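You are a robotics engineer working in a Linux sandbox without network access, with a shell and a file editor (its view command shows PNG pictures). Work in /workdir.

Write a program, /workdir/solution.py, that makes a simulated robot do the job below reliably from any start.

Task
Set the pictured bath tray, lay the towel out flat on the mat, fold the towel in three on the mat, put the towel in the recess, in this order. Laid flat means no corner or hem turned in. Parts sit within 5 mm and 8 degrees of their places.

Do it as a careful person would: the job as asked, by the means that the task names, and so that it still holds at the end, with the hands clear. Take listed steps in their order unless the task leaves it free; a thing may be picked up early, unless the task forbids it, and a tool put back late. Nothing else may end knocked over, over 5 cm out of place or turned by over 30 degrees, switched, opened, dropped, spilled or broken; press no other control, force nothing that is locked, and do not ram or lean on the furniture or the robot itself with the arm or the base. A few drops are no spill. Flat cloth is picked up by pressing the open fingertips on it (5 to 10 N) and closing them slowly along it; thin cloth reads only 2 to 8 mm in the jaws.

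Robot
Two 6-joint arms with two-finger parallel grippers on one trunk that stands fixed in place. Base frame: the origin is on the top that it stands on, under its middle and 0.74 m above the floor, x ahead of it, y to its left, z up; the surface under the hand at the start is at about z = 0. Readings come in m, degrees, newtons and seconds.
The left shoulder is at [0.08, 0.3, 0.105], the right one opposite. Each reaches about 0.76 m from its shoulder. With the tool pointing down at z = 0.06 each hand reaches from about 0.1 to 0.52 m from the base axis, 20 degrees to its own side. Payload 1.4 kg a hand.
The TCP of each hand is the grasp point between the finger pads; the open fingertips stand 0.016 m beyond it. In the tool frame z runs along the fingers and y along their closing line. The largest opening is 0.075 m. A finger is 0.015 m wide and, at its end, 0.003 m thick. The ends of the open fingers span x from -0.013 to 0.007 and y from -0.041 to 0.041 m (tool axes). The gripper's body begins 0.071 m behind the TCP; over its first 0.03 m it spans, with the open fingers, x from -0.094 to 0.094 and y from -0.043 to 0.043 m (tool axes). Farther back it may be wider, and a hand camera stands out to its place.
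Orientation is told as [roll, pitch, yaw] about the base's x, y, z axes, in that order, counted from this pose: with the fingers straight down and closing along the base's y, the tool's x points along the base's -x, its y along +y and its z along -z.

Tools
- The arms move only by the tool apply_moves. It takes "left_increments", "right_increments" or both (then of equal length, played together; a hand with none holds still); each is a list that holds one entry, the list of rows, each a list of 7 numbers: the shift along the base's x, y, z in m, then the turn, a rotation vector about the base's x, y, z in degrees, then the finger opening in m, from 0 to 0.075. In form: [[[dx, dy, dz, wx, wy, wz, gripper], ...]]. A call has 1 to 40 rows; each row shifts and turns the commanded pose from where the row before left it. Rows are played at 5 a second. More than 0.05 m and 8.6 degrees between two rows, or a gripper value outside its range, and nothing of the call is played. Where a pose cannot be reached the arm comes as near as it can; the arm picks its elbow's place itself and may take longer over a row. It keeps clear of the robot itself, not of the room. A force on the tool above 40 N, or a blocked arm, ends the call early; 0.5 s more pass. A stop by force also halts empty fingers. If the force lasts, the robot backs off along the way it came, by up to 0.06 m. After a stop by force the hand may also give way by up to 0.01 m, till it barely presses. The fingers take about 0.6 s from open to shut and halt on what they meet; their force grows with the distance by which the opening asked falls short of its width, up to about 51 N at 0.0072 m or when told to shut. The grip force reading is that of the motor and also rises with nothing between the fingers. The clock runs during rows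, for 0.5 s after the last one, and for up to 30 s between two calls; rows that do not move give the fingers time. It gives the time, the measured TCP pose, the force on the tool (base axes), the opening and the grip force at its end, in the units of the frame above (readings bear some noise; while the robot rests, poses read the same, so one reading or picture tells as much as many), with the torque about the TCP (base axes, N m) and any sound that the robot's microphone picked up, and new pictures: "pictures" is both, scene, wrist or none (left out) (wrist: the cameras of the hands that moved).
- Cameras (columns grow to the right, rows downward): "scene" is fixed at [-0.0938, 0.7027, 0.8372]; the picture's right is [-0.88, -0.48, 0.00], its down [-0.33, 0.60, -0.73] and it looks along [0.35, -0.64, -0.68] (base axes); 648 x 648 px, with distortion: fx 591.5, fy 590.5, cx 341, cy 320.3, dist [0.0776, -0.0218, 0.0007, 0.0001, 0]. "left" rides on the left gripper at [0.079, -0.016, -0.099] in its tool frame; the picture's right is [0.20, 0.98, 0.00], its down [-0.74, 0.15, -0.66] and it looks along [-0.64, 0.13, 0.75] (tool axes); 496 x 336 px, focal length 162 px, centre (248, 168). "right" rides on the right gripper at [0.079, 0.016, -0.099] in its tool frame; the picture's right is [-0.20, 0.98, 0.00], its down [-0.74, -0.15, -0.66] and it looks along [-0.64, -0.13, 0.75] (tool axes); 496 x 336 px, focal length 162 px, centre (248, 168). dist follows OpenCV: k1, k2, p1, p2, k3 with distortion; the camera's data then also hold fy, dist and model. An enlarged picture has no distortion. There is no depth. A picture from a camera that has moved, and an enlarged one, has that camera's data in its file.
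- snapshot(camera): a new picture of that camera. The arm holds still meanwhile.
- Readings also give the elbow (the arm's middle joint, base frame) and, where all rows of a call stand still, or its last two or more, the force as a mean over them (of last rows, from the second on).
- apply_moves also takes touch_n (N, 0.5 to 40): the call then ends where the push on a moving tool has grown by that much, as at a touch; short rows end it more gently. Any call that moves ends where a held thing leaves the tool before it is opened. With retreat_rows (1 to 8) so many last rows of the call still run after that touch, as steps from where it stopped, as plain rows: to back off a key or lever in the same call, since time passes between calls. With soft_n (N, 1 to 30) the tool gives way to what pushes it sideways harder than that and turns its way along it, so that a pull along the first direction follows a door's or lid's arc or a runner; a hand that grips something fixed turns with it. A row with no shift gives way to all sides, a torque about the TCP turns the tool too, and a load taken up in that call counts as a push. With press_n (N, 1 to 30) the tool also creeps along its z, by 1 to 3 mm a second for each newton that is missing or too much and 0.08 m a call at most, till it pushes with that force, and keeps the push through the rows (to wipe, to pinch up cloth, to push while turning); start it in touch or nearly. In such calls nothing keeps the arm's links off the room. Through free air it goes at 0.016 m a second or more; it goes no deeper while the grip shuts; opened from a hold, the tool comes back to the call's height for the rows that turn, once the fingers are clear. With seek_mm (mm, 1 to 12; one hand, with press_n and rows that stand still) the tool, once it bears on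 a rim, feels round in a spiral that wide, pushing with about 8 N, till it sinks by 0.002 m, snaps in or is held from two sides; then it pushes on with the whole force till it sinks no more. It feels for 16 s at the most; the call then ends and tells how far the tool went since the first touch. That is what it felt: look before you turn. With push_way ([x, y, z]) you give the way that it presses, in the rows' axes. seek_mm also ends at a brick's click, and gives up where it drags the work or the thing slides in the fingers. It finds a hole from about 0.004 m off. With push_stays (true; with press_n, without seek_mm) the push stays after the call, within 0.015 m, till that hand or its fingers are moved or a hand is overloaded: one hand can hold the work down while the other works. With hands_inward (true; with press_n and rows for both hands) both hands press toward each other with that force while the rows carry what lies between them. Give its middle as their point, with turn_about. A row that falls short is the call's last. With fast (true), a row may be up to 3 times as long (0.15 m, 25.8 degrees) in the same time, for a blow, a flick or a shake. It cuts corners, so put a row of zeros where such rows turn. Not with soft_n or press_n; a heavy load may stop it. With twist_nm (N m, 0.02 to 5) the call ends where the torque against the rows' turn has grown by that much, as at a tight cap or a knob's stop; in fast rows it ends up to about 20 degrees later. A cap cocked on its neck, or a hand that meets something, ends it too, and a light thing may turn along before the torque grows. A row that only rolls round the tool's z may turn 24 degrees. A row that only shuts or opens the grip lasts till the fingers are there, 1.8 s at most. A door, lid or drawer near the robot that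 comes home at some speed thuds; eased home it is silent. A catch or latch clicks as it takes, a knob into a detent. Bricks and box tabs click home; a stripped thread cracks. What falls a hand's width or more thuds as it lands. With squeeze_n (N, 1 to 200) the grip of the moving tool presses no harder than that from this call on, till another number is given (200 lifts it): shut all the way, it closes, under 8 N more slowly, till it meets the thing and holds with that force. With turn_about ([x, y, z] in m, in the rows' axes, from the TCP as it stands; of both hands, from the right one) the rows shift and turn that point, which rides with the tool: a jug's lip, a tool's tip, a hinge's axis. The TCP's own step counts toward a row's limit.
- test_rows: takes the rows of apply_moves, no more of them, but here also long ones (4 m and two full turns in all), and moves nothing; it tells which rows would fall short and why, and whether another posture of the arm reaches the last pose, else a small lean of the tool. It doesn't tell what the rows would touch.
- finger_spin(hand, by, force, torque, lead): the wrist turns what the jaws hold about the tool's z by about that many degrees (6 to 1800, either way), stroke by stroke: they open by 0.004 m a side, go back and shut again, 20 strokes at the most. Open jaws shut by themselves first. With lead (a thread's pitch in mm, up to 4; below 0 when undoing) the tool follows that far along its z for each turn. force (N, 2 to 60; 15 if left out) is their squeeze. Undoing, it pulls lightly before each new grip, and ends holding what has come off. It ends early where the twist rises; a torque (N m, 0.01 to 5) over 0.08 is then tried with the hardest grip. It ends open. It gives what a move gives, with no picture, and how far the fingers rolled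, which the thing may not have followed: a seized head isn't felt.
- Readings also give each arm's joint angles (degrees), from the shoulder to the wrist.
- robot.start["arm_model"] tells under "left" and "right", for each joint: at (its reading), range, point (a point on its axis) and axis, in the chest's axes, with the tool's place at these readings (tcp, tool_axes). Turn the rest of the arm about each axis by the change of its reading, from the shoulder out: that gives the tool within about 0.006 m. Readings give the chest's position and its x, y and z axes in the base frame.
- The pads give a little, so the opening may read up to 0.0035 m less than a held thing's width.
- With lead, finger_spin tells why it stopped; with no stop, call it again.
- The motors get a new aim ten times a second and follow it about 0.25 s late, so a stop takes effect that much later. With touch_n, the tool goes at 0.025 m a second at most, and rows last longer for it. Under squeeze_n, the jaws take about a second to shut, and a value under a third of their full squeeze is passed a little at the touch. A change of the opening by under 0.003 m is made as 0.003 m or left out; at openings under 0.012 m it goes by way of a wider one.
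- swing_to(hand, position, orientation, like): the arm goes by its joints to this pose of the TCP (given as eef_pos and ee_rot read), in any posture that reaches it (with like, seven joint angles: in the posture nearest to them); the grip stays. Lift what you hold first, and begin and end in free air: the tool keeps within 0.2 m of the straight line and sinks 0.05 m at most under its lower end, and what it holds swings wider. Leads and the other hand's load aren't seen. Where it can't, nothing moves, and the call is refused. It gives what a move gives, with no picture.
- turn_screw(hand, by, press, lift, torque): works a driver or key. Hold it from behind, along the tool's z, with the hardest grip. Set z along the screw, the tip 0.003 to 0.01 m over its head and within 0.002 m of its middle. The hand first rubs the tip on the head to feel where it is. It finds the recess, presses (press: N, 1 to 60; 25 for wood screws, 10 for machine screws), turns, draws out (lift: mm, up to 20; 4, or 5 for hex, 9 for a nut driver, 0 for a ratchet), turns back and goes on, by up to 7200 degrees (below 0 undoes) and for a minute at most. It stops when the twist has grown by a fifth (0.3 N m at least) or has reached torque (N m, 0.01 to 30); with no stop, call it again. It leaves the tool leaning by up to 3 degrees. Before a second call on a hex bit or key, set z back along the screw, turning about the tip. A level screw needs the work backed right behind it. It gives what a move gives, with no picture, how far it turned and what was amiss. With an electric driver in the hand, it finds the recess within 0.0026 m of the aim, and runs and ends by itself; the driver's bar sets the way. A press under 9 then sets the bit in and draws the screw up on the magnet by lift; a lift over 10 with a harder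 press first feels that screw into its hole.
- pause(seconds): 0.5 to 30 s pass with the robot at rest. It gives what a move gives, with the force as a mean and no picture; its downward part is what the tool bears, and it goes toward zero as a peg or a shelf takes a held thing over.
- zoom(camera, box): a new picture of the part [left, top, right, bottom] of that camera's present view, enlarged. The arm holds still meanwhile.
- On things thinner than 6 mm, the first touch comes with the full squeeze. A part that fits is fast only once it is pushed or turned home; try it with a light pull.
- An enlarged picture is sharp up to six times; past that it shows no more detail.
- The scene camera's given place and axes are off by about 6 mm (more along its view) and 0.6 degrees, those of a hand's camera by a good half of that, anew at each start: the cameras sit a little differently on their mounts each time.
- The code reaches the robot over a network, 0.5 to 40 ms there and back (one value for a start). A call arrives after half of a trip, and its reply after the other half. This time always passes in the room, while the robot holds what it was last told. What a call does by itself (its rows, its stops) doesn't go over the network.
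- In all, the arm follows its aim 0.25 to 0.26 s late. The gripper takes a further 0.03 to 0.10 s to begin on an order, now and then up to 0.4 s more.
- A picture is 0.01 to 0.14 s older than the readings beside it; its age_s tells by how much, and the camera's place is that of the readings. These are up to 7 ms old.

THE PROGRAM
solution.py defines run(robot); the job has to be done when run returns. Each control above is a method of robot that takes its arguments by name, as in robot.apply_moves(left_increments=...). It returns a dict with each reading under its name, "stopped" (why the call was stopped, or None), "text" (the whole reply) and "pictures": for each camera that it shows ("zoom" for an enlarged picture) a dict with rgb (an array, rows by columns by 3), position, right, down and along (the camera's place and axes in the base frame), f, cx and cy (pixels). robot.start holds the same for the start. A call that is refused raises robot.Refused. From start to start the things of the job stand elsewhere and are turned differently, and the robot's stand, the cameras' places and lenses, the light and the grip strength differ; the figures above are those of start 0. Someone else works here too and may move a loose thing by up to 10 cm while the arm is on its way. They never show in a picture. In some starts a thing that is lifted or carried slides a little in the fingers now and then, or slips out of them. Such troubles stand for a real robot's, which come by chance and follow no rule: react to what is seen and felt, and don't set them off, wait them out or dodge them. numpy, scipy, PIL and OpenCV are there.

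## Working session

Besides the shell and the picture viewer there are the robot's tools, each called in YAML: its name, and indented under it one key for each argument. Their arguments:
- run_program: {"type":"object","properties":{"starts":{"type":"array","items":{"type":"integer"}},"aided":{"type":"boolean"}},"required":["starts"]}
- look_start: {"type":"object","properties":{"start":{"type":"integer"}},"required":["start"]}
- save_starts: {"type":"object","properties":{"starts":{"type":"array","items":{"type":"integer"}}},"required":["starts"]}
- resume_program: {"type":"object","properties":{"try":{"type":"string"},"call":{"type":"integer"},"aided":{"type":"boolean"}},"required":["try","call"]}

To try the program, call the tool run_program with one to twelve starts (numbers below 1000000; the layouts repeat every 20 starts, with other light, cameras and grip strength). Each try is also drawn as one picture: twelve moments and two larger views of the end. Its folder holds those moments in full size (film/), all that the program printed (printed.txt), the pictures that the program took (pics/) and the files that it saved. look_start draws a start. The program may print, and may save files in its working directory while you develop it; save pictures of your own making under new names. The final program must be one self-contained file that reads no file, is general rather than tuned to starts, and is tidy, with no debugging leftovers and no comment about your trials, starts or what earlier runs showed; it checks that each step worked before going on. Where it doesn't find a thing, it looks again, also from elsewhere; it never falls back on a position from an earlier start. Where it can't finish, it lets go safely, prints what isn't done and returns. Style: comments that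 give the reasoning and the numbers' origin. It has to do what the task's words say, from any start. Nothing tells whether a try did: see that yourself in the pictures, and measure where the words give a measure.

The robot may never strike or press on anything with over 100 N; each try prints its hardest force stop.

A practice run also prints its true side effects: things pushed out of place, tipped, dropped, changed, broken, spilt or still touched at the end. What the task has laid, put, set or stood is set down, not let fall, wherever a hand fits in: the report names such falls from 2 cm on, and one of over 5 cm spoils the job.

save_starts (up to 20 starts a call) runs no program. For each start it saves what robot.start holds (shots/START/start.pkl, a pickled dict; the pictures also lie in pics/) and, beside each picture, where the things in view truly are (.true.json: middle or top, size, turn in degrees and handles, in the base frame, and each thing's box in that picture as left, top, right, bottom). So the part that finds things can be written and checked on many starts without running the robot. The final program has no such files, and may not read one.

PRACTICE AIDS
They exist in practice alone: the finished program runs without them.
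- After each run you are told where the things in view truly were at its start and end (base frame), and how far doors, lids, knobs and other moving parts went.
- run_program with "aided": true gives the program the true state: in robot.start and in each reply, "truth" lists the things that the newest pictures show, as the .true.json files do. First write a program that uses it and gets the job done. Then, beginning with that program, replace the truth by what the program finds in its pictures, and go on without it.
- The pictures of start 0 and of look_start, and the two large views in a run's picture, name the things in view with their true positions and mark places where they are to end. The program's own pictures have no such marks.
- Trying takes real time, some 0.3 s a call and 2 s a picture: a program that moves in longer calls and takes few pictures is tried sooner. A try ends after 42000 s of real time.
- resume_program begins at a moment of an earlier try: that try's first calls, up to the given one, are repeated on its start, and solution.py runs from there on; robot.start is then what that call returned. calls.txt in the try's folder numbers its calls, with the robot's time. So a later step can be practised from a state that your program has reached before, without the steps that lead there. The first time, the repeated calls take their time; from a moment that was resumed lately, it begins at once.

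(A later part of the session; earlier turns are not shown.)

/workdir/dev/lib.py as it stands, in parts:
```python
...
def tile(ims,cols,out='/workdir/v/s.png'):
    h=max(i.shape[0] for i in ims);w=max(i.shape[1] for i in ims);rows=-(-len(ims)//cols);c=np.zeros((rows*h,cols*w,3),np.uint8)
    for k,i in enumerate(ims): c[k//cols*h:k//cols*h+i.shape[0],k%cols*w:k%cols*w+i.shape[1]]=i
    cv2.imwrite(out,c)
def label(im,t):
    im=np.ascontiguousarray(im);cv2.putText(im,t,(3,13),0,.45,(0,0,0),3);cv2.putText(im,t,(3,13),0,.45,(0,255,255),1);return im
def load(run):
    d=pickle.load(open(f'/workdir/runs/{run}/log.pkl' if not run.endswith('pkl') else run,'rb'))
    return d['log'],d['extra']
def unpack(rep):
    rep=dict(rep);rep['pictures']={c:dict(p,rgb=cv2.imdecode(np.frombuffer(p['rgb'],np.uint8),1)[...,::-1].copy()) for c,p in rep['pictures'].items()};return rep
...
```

View /workdir/v/s.png

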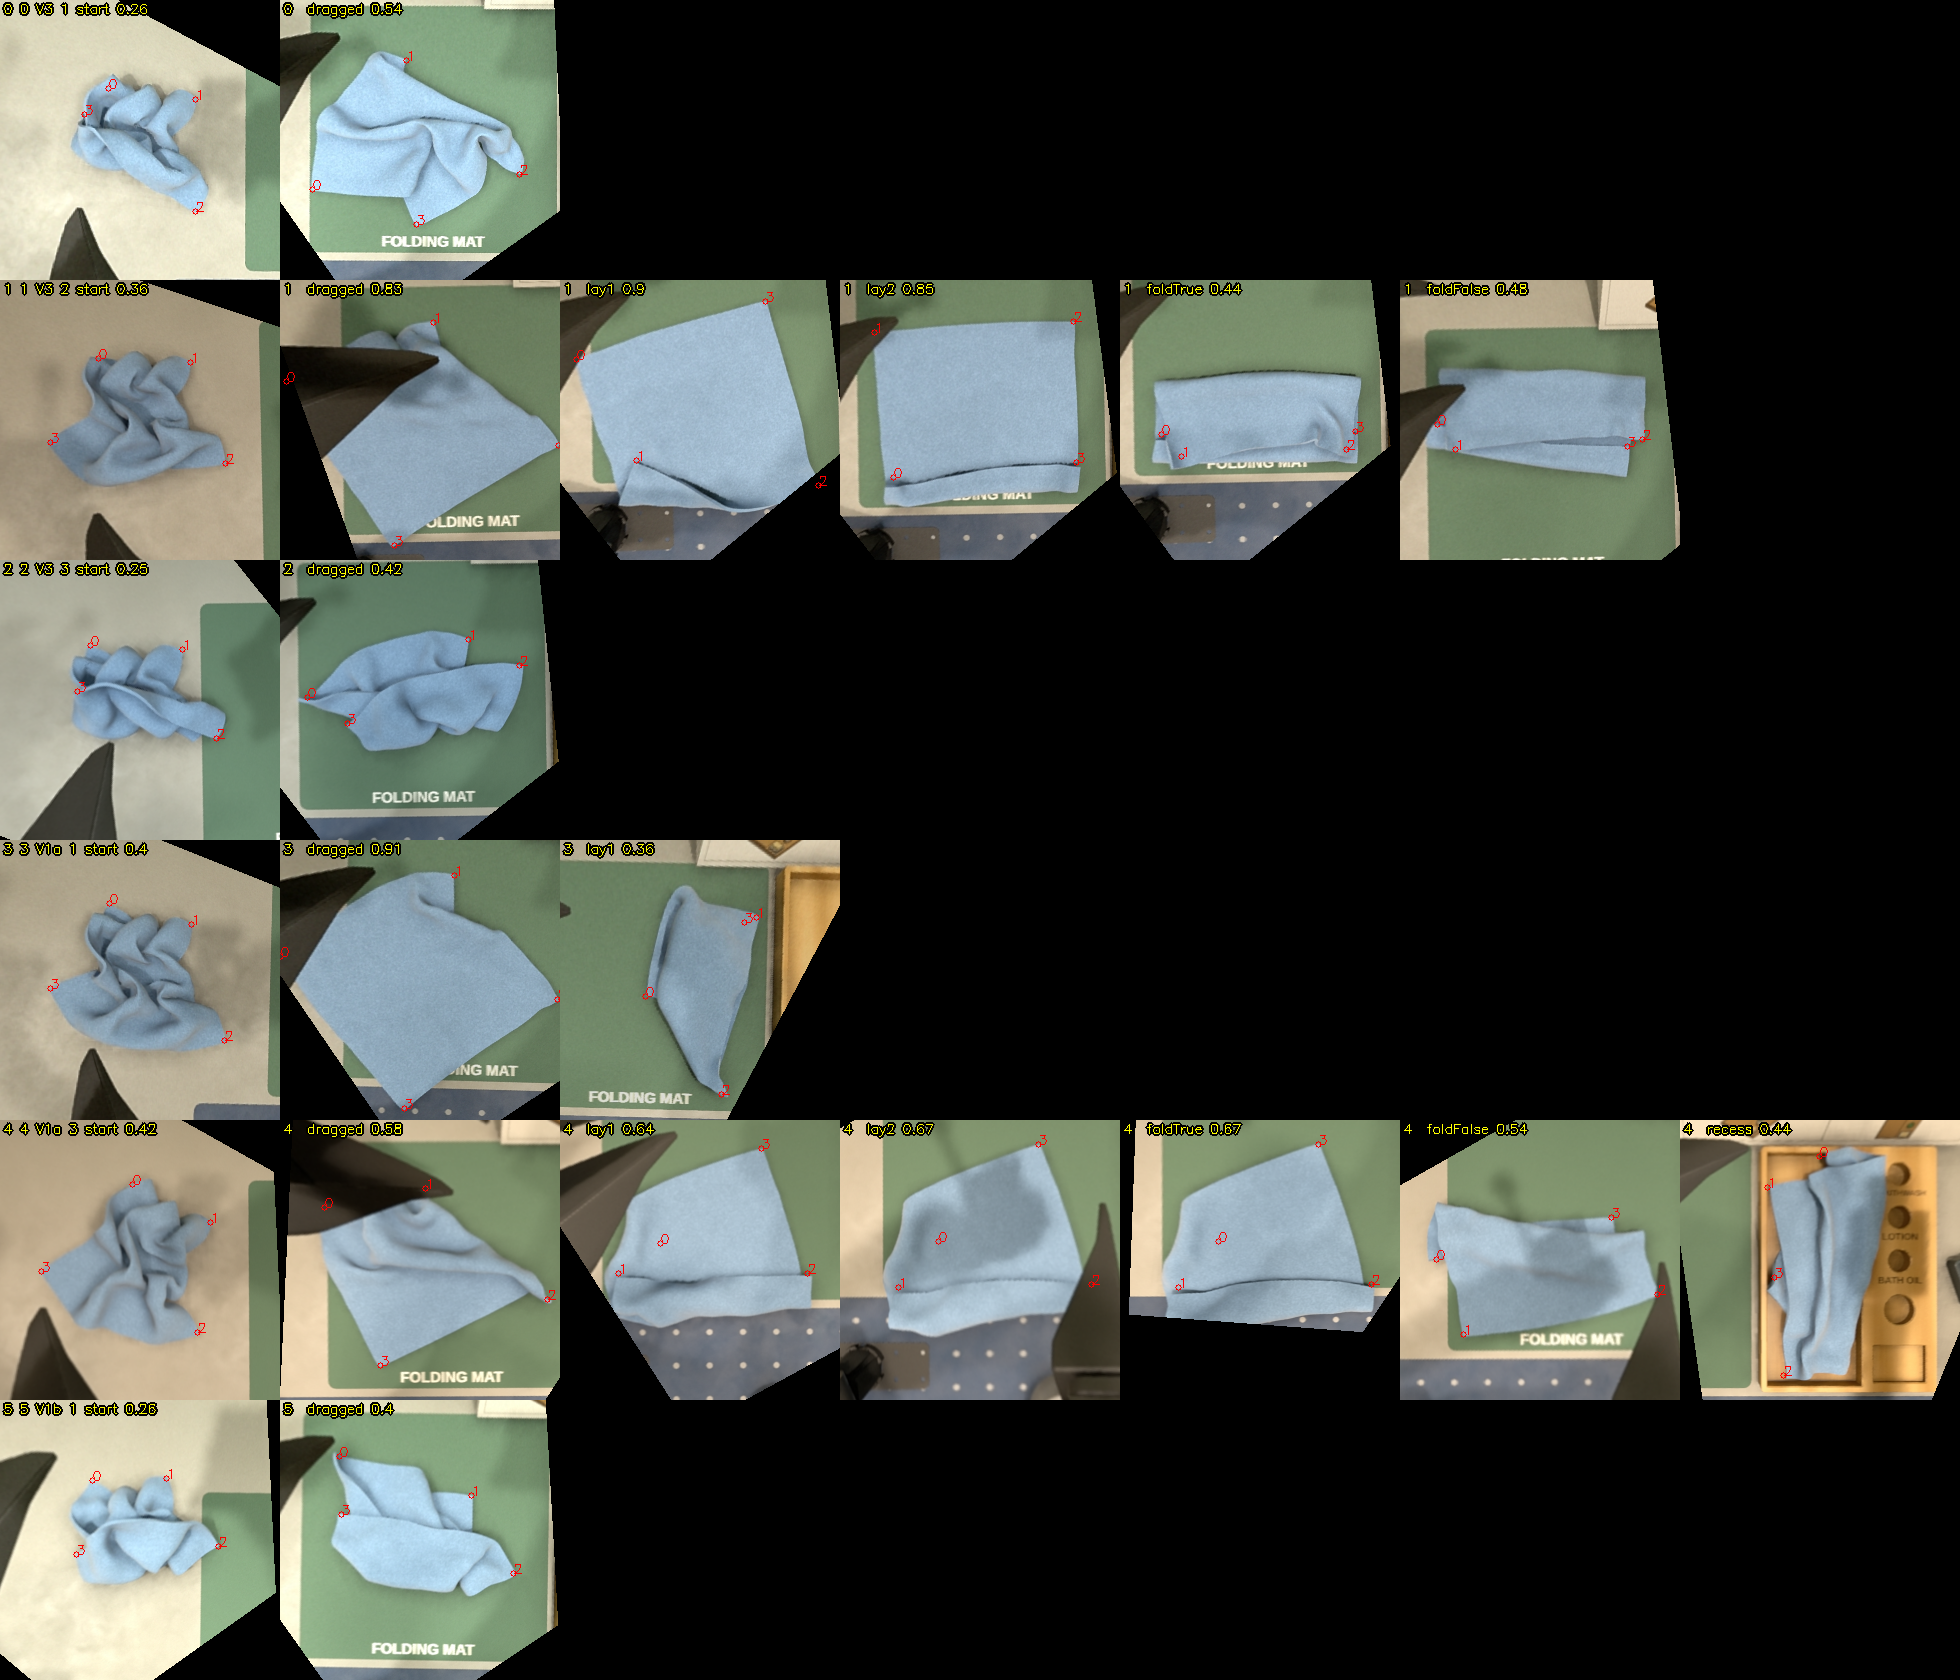

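View /workdir/v/s2.png

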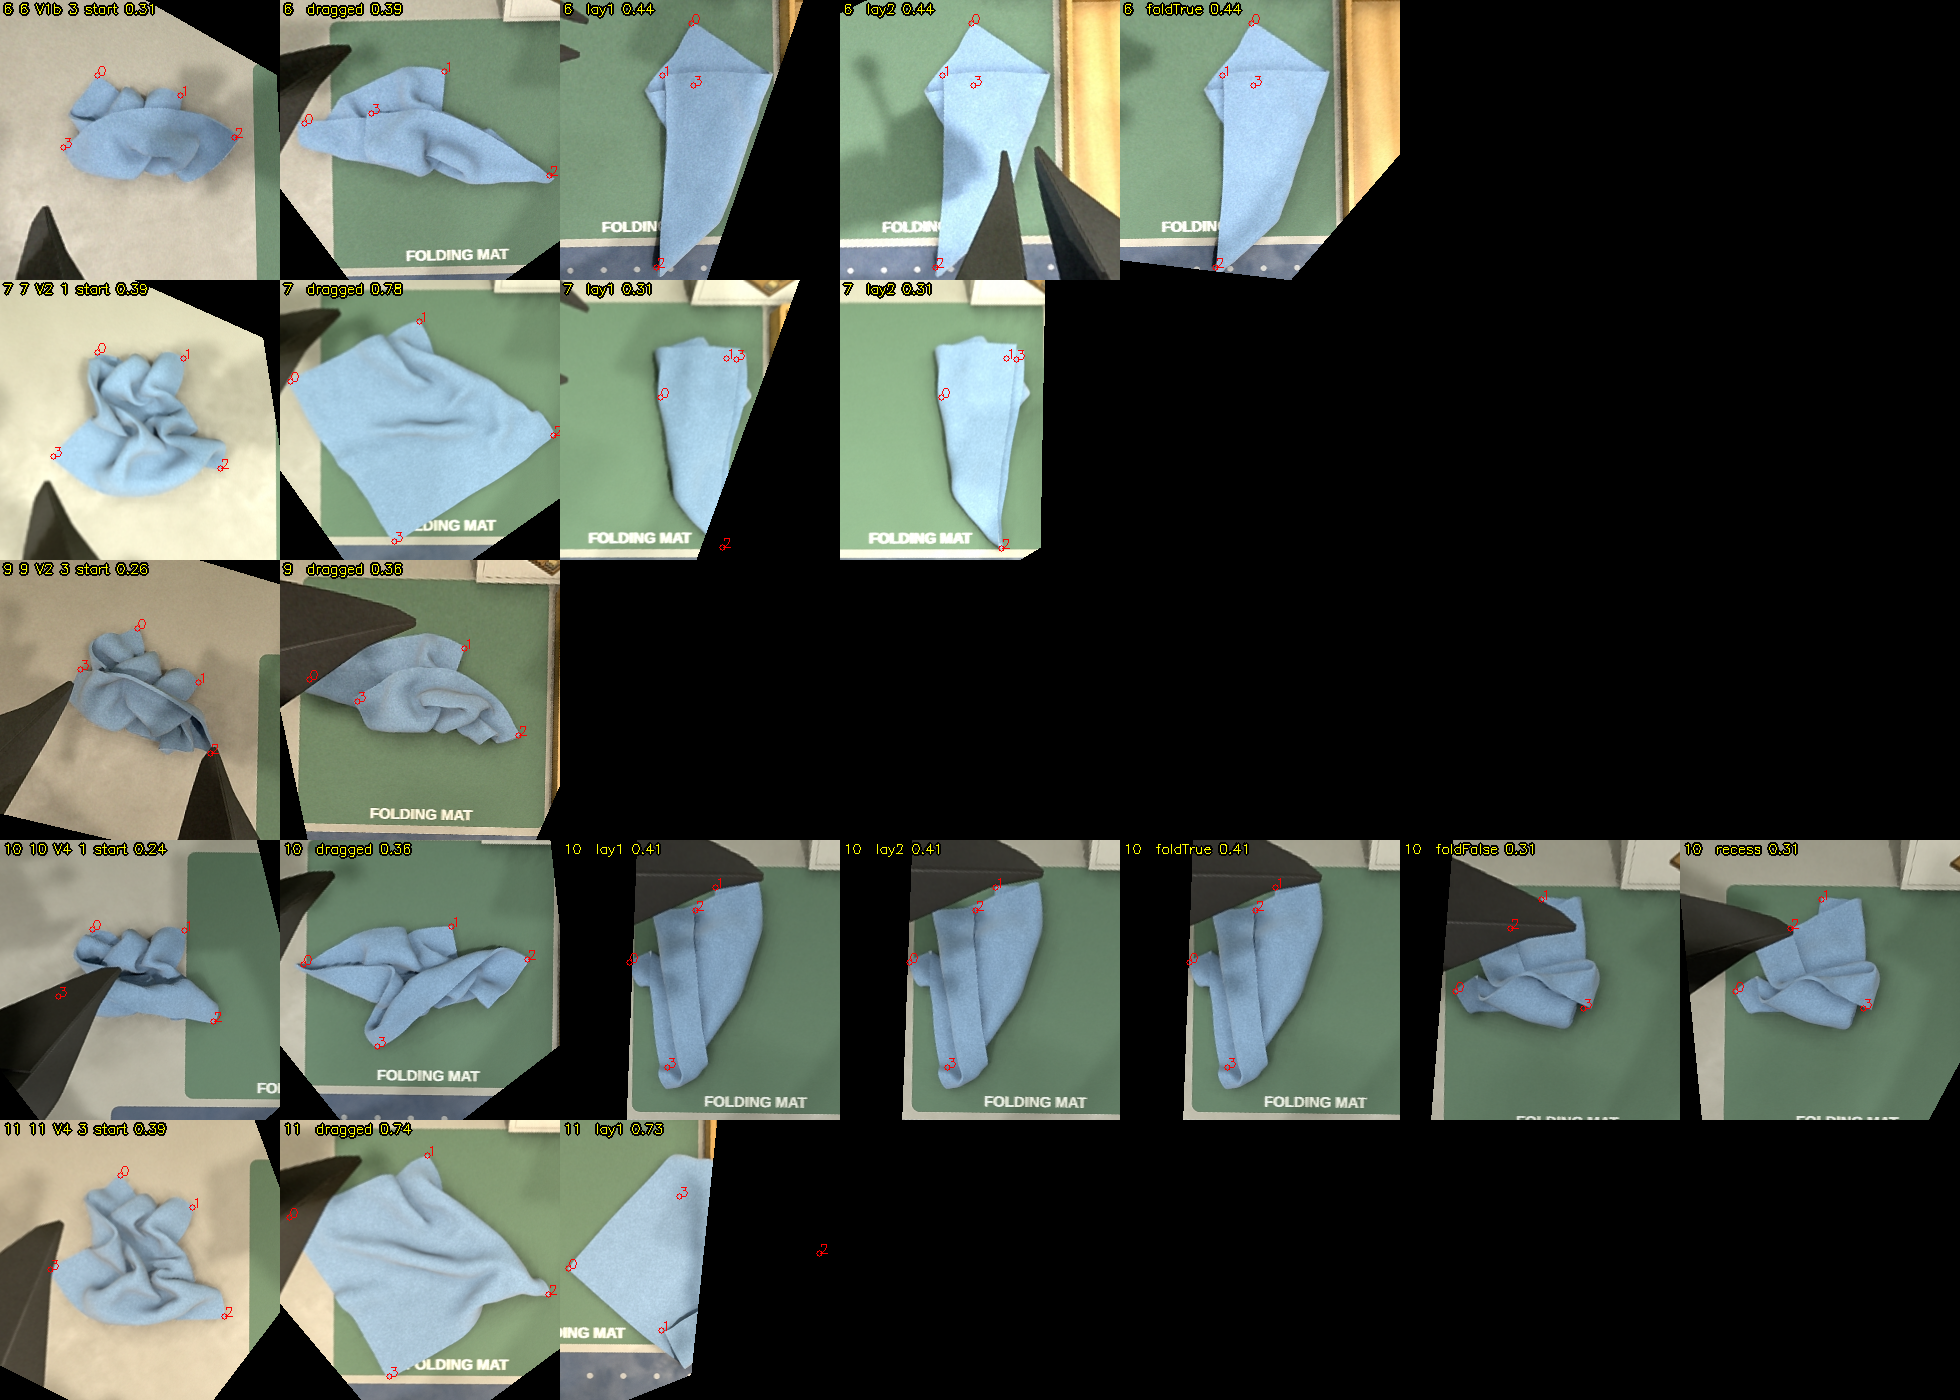

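```bash
cd /workdir; for i in 3 7 4; do sed -n '10,31p' runs/008_start$i/notes.txt | grep -v "^ \|pre \|yaws\|expos" | sed 's/array//g; s/the force on the tool changed by.*as the tool got/FORCE/; s/; the commanded pose.*one//' | cut -c1-190; echo; done
```

```text
[42 97s] pinch {'left': (([0.455, 0.12 , 0.   ]), 39, 0), 'right': (([ 0.295, -0.031,  0.   ]), 159, 0)}
[48 108s] low None l: tip[0.456 0.12  0.01 ] F[2.5, -1.9, 1.6] w0.0345 r: tip[ 0.294 -0.031  0.01 ] F[1.9, 1.6, -0.4] w0.0342
[49 110s] pressed None l: tip[0.456 0.12  0.008] F[4.4, -4.0, 7.7] w0.0345 r: tip[ 0.293 -0.033  0.003] F[2.6, 4.1, 7.3] w0.0342
[50 117s] shut None l: tip[0.457 0.121 0.008] F[3.6, -3.2, 7.8] w0.0 r: tip[ 0.292 -0.032  0.002] F[2.3, 2.3, 8.3] w0.0036
[51 118s] lifted None l: tip[0.461 0.119 0.03 ] F[-6.2, 2.5, -1.6] w0.0 r: tip[ 0.295 -0.03   0.023] F[0.6, -0.1, -1.8] w0.0036
[54 123s] up None l: tip[0.477 0.186 0.327] F[-2.7, 0.4, -3.0] w0.0 r: tip[ 0.474 -0.042  0.327] F[-0.9, -0.7, -1.7] w0.0033
[56 125s] taut stopped in row 2 (right hand): FORCE l: tip[0.504 0.188 0.33 ] F[2.7, -0.4, 3.4] w0.0 r: tip[ 0.495 -0.036  0.332] F[-2.7, -2.9, -3.0] w0.0033
[56 125s] taut distance 0.22392140990888695
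[58 130s] down None l: tip[0.199 0.19  0.017] F[0.1, 0.4, 2.4] w0.0 r: tip[ 0.216 -0.025  0.005] F[1.8, -0.5, 6.9] w0.0033
[61 132s] laid None l: tip[0.207 0.19  0.005] F[0.5, -0.8, 0.6] w0.0 r: tip[ 0.201 -0.027  0.006] F[-1.1, -3.9, 4.0] w0.0033
[64 134s] released None l: tip[0.207 0.19  0.005] F[-0.5, -1.4, -0.3] w0.0339 r: tip[ 0.195 -0.029  0.006] F[-0.9, -3.3, 4.1] w0.0342
[69 144s] TOWEL lay1 True [[0.344, 0.079, 0.003], [0.466, -0.084, 0.003], [0.199, -0.038, 0.023], [0.459, -0.066, 0.003]] 0.36 0.037
[69 144s] pinch {'left': (([ 0.429, -0.098,  0.   ]), 20, 28), 'right': (([ 0.425, -0.086,  0.   ]), -160, 0)}
[76 157s] low None l: tip[0.396 0.042 0.243] F[-0.4, 0.2, -0.9] w0.0339 r: tip[ 0.422 -0.084  0.082] F[5.3, 3.3, 2.7] w0.0342
[77 158s] pressed None l: tip[0.4   0.039 0.21 ] F[4.4, -1.1, 3.1] w0.0339 r: tip[ 0.421 -0.084  0.059] F[5.2, 3.0, 0.9] w0.0342
[78 160s] shut None l: tip[0.401 0.039 0.205] F[4.0, -1.8, 2.7] w0.0 r: tip[ 0.422 -0.083  0.056] F[4.3, 3.4, 0.9] w0.0
[79 161s] lifted None l: tip[0.404 0.038 0.252] F[-4.2, 2.2, -4.4] w0.0 r: tip[ 0.432 -0.076  0.109] F[-5.1, -4.5, -2.9] w0.0
[82 162s] up None l: tip[0.403 0.043 0.25 ] F[-6.0, 1.6, -4.8] w0.0 r: tip[ 0.434 -0.072  0.111] F[-1.9, -2.2, -1.2] w0.0

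[46 97s] pinch {'left': (([0.47 , 0.132, 0.   ]), 70, 0), 'right': (([ 0.33 , -0.053,  0.   ]), 167, 0)}
[51 106s] low None l: tip[0.471 0.133 0.01 ] F[7.7, -2.5, 0.4] w0.034 r: tip[ 0.331 -0.052  0.011] F[0.3, -0.2, 1.2] w0.0337
[52 108s] pressed None l: tip[0.467 0.134 0.004] F[6.6, -3.1, 4.8] w0.034 r: tip[ 0.33  -0.052 -0.002] F[1.3, 0.9, 6.5] w0.0337
[53 111s] shut None l: tip[0.467 0.135 0.003] F[4.2, -1.5, 6.5] w0.0 r: tip[ 0.33  -0.052 -0.003] F[-0.3, -0.9, 8.4] w0.004
[54 113s] lifted stopped in row 3 (left hand): the held thing left the tool l: tip[0.471 0.133 0.032] F[0.3, 0.0, 0.3] w0.0 r: tip[ 0.331 -0.052  0.02 ] F[0.0, -0.1, -0.8] w0.004
[57 117s] up None l: tip[0.483 0.2   0.331] F[-3.4, 1.0, -3.5] w0.0 r: tip[ 0.482 -0.032  0.311] F[0.8, 0.3, -2.5] w0.0038
[59 119s] taut stopped in row 2 (right hand): FORCE l: tip[0.51  0.207 0.333] F[2.5, 0.1, 4.3] w0.0 r: tip[ 0.506 -0.032  0.331] F[-2.3, -1.1, -3.1] w0.0038
[59 119s] taut distance 0.23922653539785316
[61 124s] down None l: tip[0.205 0.205 0.016] F[0.4, 1.1, 2.0] w0.0 r: tip[ 0.212 -0.033  0.03 ] F[1.2, -0.4, 2.0] w0.0038
[65 128s] laid None l: tip[0.213 0.204 0.005] F[0.2, -1.3, 1.7] w0.0 r: tip[ 0.212 -0.032  0.008] F[-2.6, -3.5, 9.9] w0.0038
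[68 129s] released None l: tip[0.212 0.205 0.004] F[0.5, -1.2, 0.3] w0.032 r: tip[ 0.208 -0.032  0.007] F[-3.2, -1.5, 10.8] w0.0313
[73 139s] TOWEL lay1 True [[0.403, 0.052, 0.003], [0.46, -0.046, 0.036], [0.177, -0.04, 0.006], [0.459, -0.061, 0.021]] 0.31 0.039
[73 139s] pinch {'left': (([ 0.438, -0.061,  0.   ]), 121, 36), 'right': (([ 0.439, -0.04 ,  0.   ]), 41, 0)}
[80 148s] low None l: tip[ 0.436 -0.058  0.08 ] F[3.8, -3.0, 1.0] w0.032 r: tip[ 0.374 -0.201  0.174] F[-0.8, -3.2, 0.7] w0.0313
[81 150s] pressed None l: tip[ 0.435 -0.055  0.058] F[3.9, -6.0, 1.7] w0.032 r: tip[ 0.375 -0.2    0.148] F[1.0, -1.8, 2.9] w0.0313
[82 151s] shut None l: tip[ 0.437 -0.058  0.055] F[3.4, -6.9, 0.9] w0.0 r: tip[ 0.379 -0.198  0.136] F[2.4, -0.7, 1.9] w0.0
[83 152s] lifted None l: tip[ 0.44  -0.062  0.068] F[-1.0, 2.4, -1.8] w0.0 r: tip[ 0.38  -0.197  0.135] F[0.8, -1.1, 0.6] w0.0
[86 156s] up None l: tip[0.483 0.168 0.32 ] F[-2.0, 2.1, -4.7] w0.0 r: tip[0.482 0.005 0.328] F[0.5, -0.7, -0.5] w0.0

[43 84s] pinch {'left': (([0.452, 0.127, 0.   ]), 81, 0), 'right': (([ 0.33 , -0.041,  0.   ]), 133, 0)}
[47 92s] low None l: tip[0.453 0.129 0.01 ] F[4.6, -1.8, 3.1] w0.0337 r: tip[ 0.33  -0.041  0.01 ] F[0.4, -0.2, 1.9] w0.0343
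[48 93s] pressed None l: tip[0.452 0.129 0.006] F[4.3, -2.6, 6.9] w0.0337 r: tip[ 0.33  -0.041 -0.002] F[0.5, 1.0, 6.9] w0.0343
[49 100s] shut None l: tip[0.453 0.126 0.008] F[3.9, -2.1, 8.3] w0.0048 r: tip[ 0.328 -0.038 -0.002] F[-0.2, -0.3, 8.3] w0.0066
[50 102s] lifted None l: tip[0.456 0.128 0.031] F[-6.9, 2.4, -0.7] w0.0046 r: tip[ 0.331 -0.036  0.022] F[0.4, 0.6, -1.0] w0.0062
[53 106s] up None l: tip[0.491 0.192 0.324] F[-3.2, 1.2, -3.7] w0.0044 r: tip[ 0.494 -0.015  0.323] F[2.5, 4.1, 2.8] w0.0057
[55 108s] taut stopped in row 2 (right hand): FORCE l: tip[0.512 0.192 0.329] F[0.5, -0.6, 0.8] w0.0044 r: tip[ 0.514 -0.019  0.332] F[0.2, 0.7, 1.1] w0.0057
[55 108s] taut distance 0.21116880711692992
[57 113s] down None l: tip[0.218 0.186 0.018] F[2.1, 1.2, 6.0] w0.0044 r: tip[ 0.218 -0.019  0.016] F[-0.1, -0.7, 0.9] w0.0057
[61 116s] laid None l: tip[0.217 0.188 0.009] F[1.3, 2.7, 28.1] w0.0044 r: tip[ 0.219 -0.02   0.007] F[0.6, -0.4, 1.6] w0.0057
[65 124s] released None l: tip[0.216 0.186 0.007] F[5.4, 4.1, 25.2] w0.0143 r: tip[ 0.185 -0.02   0.004] F[2.4, 3.2, 1.2] w0.0136
[70 134s] TOWEL lay1 True [[0.26, 0.181, 0.003], [0.214, 0.245, 0.02], [0.213, -0.038, 0.011], [0.401, 0.03, 0.003]] 0.64 0.042
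[70 134s] pinch {'left': (([0.291, 0.185, 0.   ]), 43, 0), 'right': (([0.378, 0.028, 0.   ]), -137, 0)}
[77 150s] low None l: tip[0.291 0.183 0.062] F[0.6, -0.7, 1.1] w0.0343 r: tip[ 0.391 -0.014  0.116] F[0.2, 0.3, 1.9] w0.0337
[78 152s] pressed None l: tip[0.291 0.183 0.04 ] F[0.2, -0.3, 1.3] w0.0343 r: tip[ 0.391 -0.013  0.088] F[0.8, 0.5, 1.0] w0.0337
[79 153s] shut None l: tip[0.293 0.183 0.035] F[-0.1, 0.1, 1.7] w0.0 r: tip[ 0.391 -0.013  0.081] F[0.7, 1.0, 1.0] w0.0
[80 154s] lifted None l: tip[0.293 0.182 0.039] F[-1.4, 0.3, -1.1] w0.0 r: tip[ 0.393 -0.011  0.092] F[-1.1, -3.2, -1.5] w0.0
[83 155s] up None l: tip[0.308 0.185 0.051] F[-2.6, 1.7, -0.5] w0.0 r: tip[ 0.4   -0.014  0.099] F[-3.6, -3.2, -2.7] w0.0
```

```bash
cd /workdir/dev; cat > t5.py <<'E'
from lib import *
log,_=load(sys.argv[1]);ims=[]
for k,(name,kw,rep,wall) in enumerate(log):
    if name=='zoom' and log[k-1][0]!='snapshot' and k>int(sys.argv[2]):
        im=unpack(rep)['pictures']['zoom']['rgb'][...,::-1];ims.append(label(cv2.resize(im,(372,252) if kw['camera']!='scene' else (252,252),interpolation=cv2.INTER_AREA),f"{k} {kw['camera']}"))
tile(ims,5)
E
python3 t5.py 008_start1 40; cd ..; grep -v "^ \|pre \|yaws\|expos\|low \|pressed" runs/008_start1/notes.txt | sed 's/array//g; s/the force on the tool changed by.*as the tool got/FORCE/; s/; the commanded pose.*one//; s/F\[[^]]*\]//g' | cut -c1-150 | sed -n '7,50p'
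```

```text
[43 93s] TOWEL dragged True [[0.356, 0.403, 0.004], [0.44, 0.18, 0.003], [0.253, -0.004, 0.004], [0.107, 0.246, 0.003]] 0.83 0.032
[43 93s] pinch {'left': (([0.406, 0.205, 0.   ]), 53, 0), 'right': (([0.252, 0.026, 0.   ]), 161, 0)}
[50 112s] shut None l: tip[0.406 0.204 0.   ]  w0.0029 r: tip[0.252 0.027 0.002]  w0.0041
[51 113s] lifted None l: tip[0.407 0.204 0.023]  w0.0029 r: tip[0.253 0.029 0.023]  w0.004
[54 117s] up None l: tip[0.422 0.26  0.327]  w0.0025 r: tip[0.427 0.029 0.325]  w0.004
[56 120s] taut stopped in row 2 (right hand): FORCE l: tip[0.445 0.263 0.33 ]  w0.0025 r: tip[0.449 0.027 0.322]  w0.004
[56 120s] taut distance 0.23681878929112724
[58 124s] down None l: tip[0.144 0.254 0.011]  w0.0025 r: tip[0.155 0.022 0.03 ]  w0.0038
[62 128s] laid None l: tip[0.15  0.256 0.008]  w0.0025 r: tip[0.153 0.022 0.009]  w0.0038
[66 136s] released None l: tip[0.15  0.258 0.007]  w0.0337 r: tip[0.152 0.021 0.005]  w0.0337
[71 147s] TOWEL lay1 True [[0.31, 0.341, 0.003], [0.158, 0.254, 0.008], [0.115, -0.019, 0.005], [0.392, 0.056, 0.003]] 0.9 0.029
[71 147s] pinch {'left': (([0.287, 0.323, 0.   ]), 107, 0), 'right': (([0.361, 0.081, 0.   ]), 107, 8)}
[79 161s] shut stopped in row 4 (left hand): the held thing left the tool l: tip[0.289 0.32  0.002]  w0.0063 r: tip[0.364 0.093 0.004]  w0.0077
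[80 162s] lifted None l: tip[0.284 0.319 0.041]  w0.0022 r: tip[0.366 0.096 0.048]  w0.0077
[83 166s] up None l: tip[0.422 0.266 0.326]  w0.0022 r: tip[0.428 0.021 0.319]  w0.0076
[85 168s] taut stopped in row 1 (right hand): FORCE l: tip[0.446 0.267 0.331]  w0.0022 r: tip[0.449 0.023 0.328]  w0.0076
[85 168s] taut distance 0.24375365004111277
[87 173s] down None l: tip[0.143 0.258 0.012]  w0.0022 r: tip[0.155 0.019 0.016]  w0.0027
[91 176s] laid None l: tip[0.143 0.258 0.011]  w0.0022 r: tip[0.154 0.019 0.013]  w0.0025
[95 184s] released None l: tip[0.142 0.258 0.006]  w0.0338 r: tip[0.153 0.018 0.008]  w0.0337
[100 194s] TOWEL lay2 True [[0.168, 0.268, 0.029], [0.386, 0.293, 0.003], [0.397, -0.006, 0.003], [0.186, -0.007, 0.019]] 0.85 0.029
[100 194s] pinch {'left': (([0.358, 0.278, 0.   ]), 93, 0), 'right': (([0.372, 0.024, 0.   ]), 93, 0)}
[108 213s] shut None l: tip[0.355 0.275 0.   ]  w0.0068 r: tip[0.368 0.034 0.002]  w0.004
[109 214s] lifted None l: tip[0.357 0.273 0.026]  w0.0067 r: tip[0.37  0.034 0.027]  w0.0038
[116 221s] folded None l: tip[0.196 0.263 0.01 ]  w0.007 r: tip[0.212 0.015 0.01 ]  w0.0038
[120 224s] released None l: tip[0.197 0.274 0.01 ]  w0.0338 r: tip[ 0.21  -0.001  0.01 ]  w0.034
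[125 234s] TOWEL foldTrue True [[0.186, 0.278, 0.02], [0.152, 0.249, 0.04], [0.158, 0.001, 0.028], [0.185, -0.012, 0.01]] 0.44 0.04
[125 234s] pinch {'left': (([0.185, 0.261, 0.   ]), 91, 0), 'right': (([0.189, 0.015, 0.   ]), 91, 12)}
[130 255s] shut None l: tip[0.185 0.256 0.003]  w0.0068 r: tip[0.184 0.023 0.006]  w0.004
[131 256s] lifted None l: tip[0.192 0.258 0.04 ]  w0.0068 r: tip[0.188 0.023 0.03 ]  w0.004
[138 263s] folded None l: tip[0.349 0.271 0.015]  w0.0068 r: tip[0.35  0.028 0.012]  w0.004
[142 267s] released None l: tip[0.351 0.283 0.005]  w0.0344 r: tip[0.351 0.014 0.007]  w0.0344
[147 276s] TOWEL foldFalse True [[0.351, 0.303, 0.019], [0.314, 0.277, 0.031], [0.324, -0.004, 0.005], [0.313, 0.019, 0.011]] 0.48 0.031
[147 276s] carry 0.03 0.045 0
[147 276s] pinch {'left': (([0.335, 0.278, 0.   ]), 95, 0), 'right': (([0.354, 0.039, 0.   ]), 95, 0)}
[155 295s] shut None l: tip[0.336 0.272 0.003]  w0.0056 r: tip[0.36  0.054 0.005]  w0.0081
[156 297s] lifted None l: tip[0.339 0.272 0.031]  w0.0052 r: tip[0.361 0.054 0.03 ]  w0.004
[158 297s] Traceback (most recent call last):
<run_path>.Trouble: a pose on the way is out of reach
```

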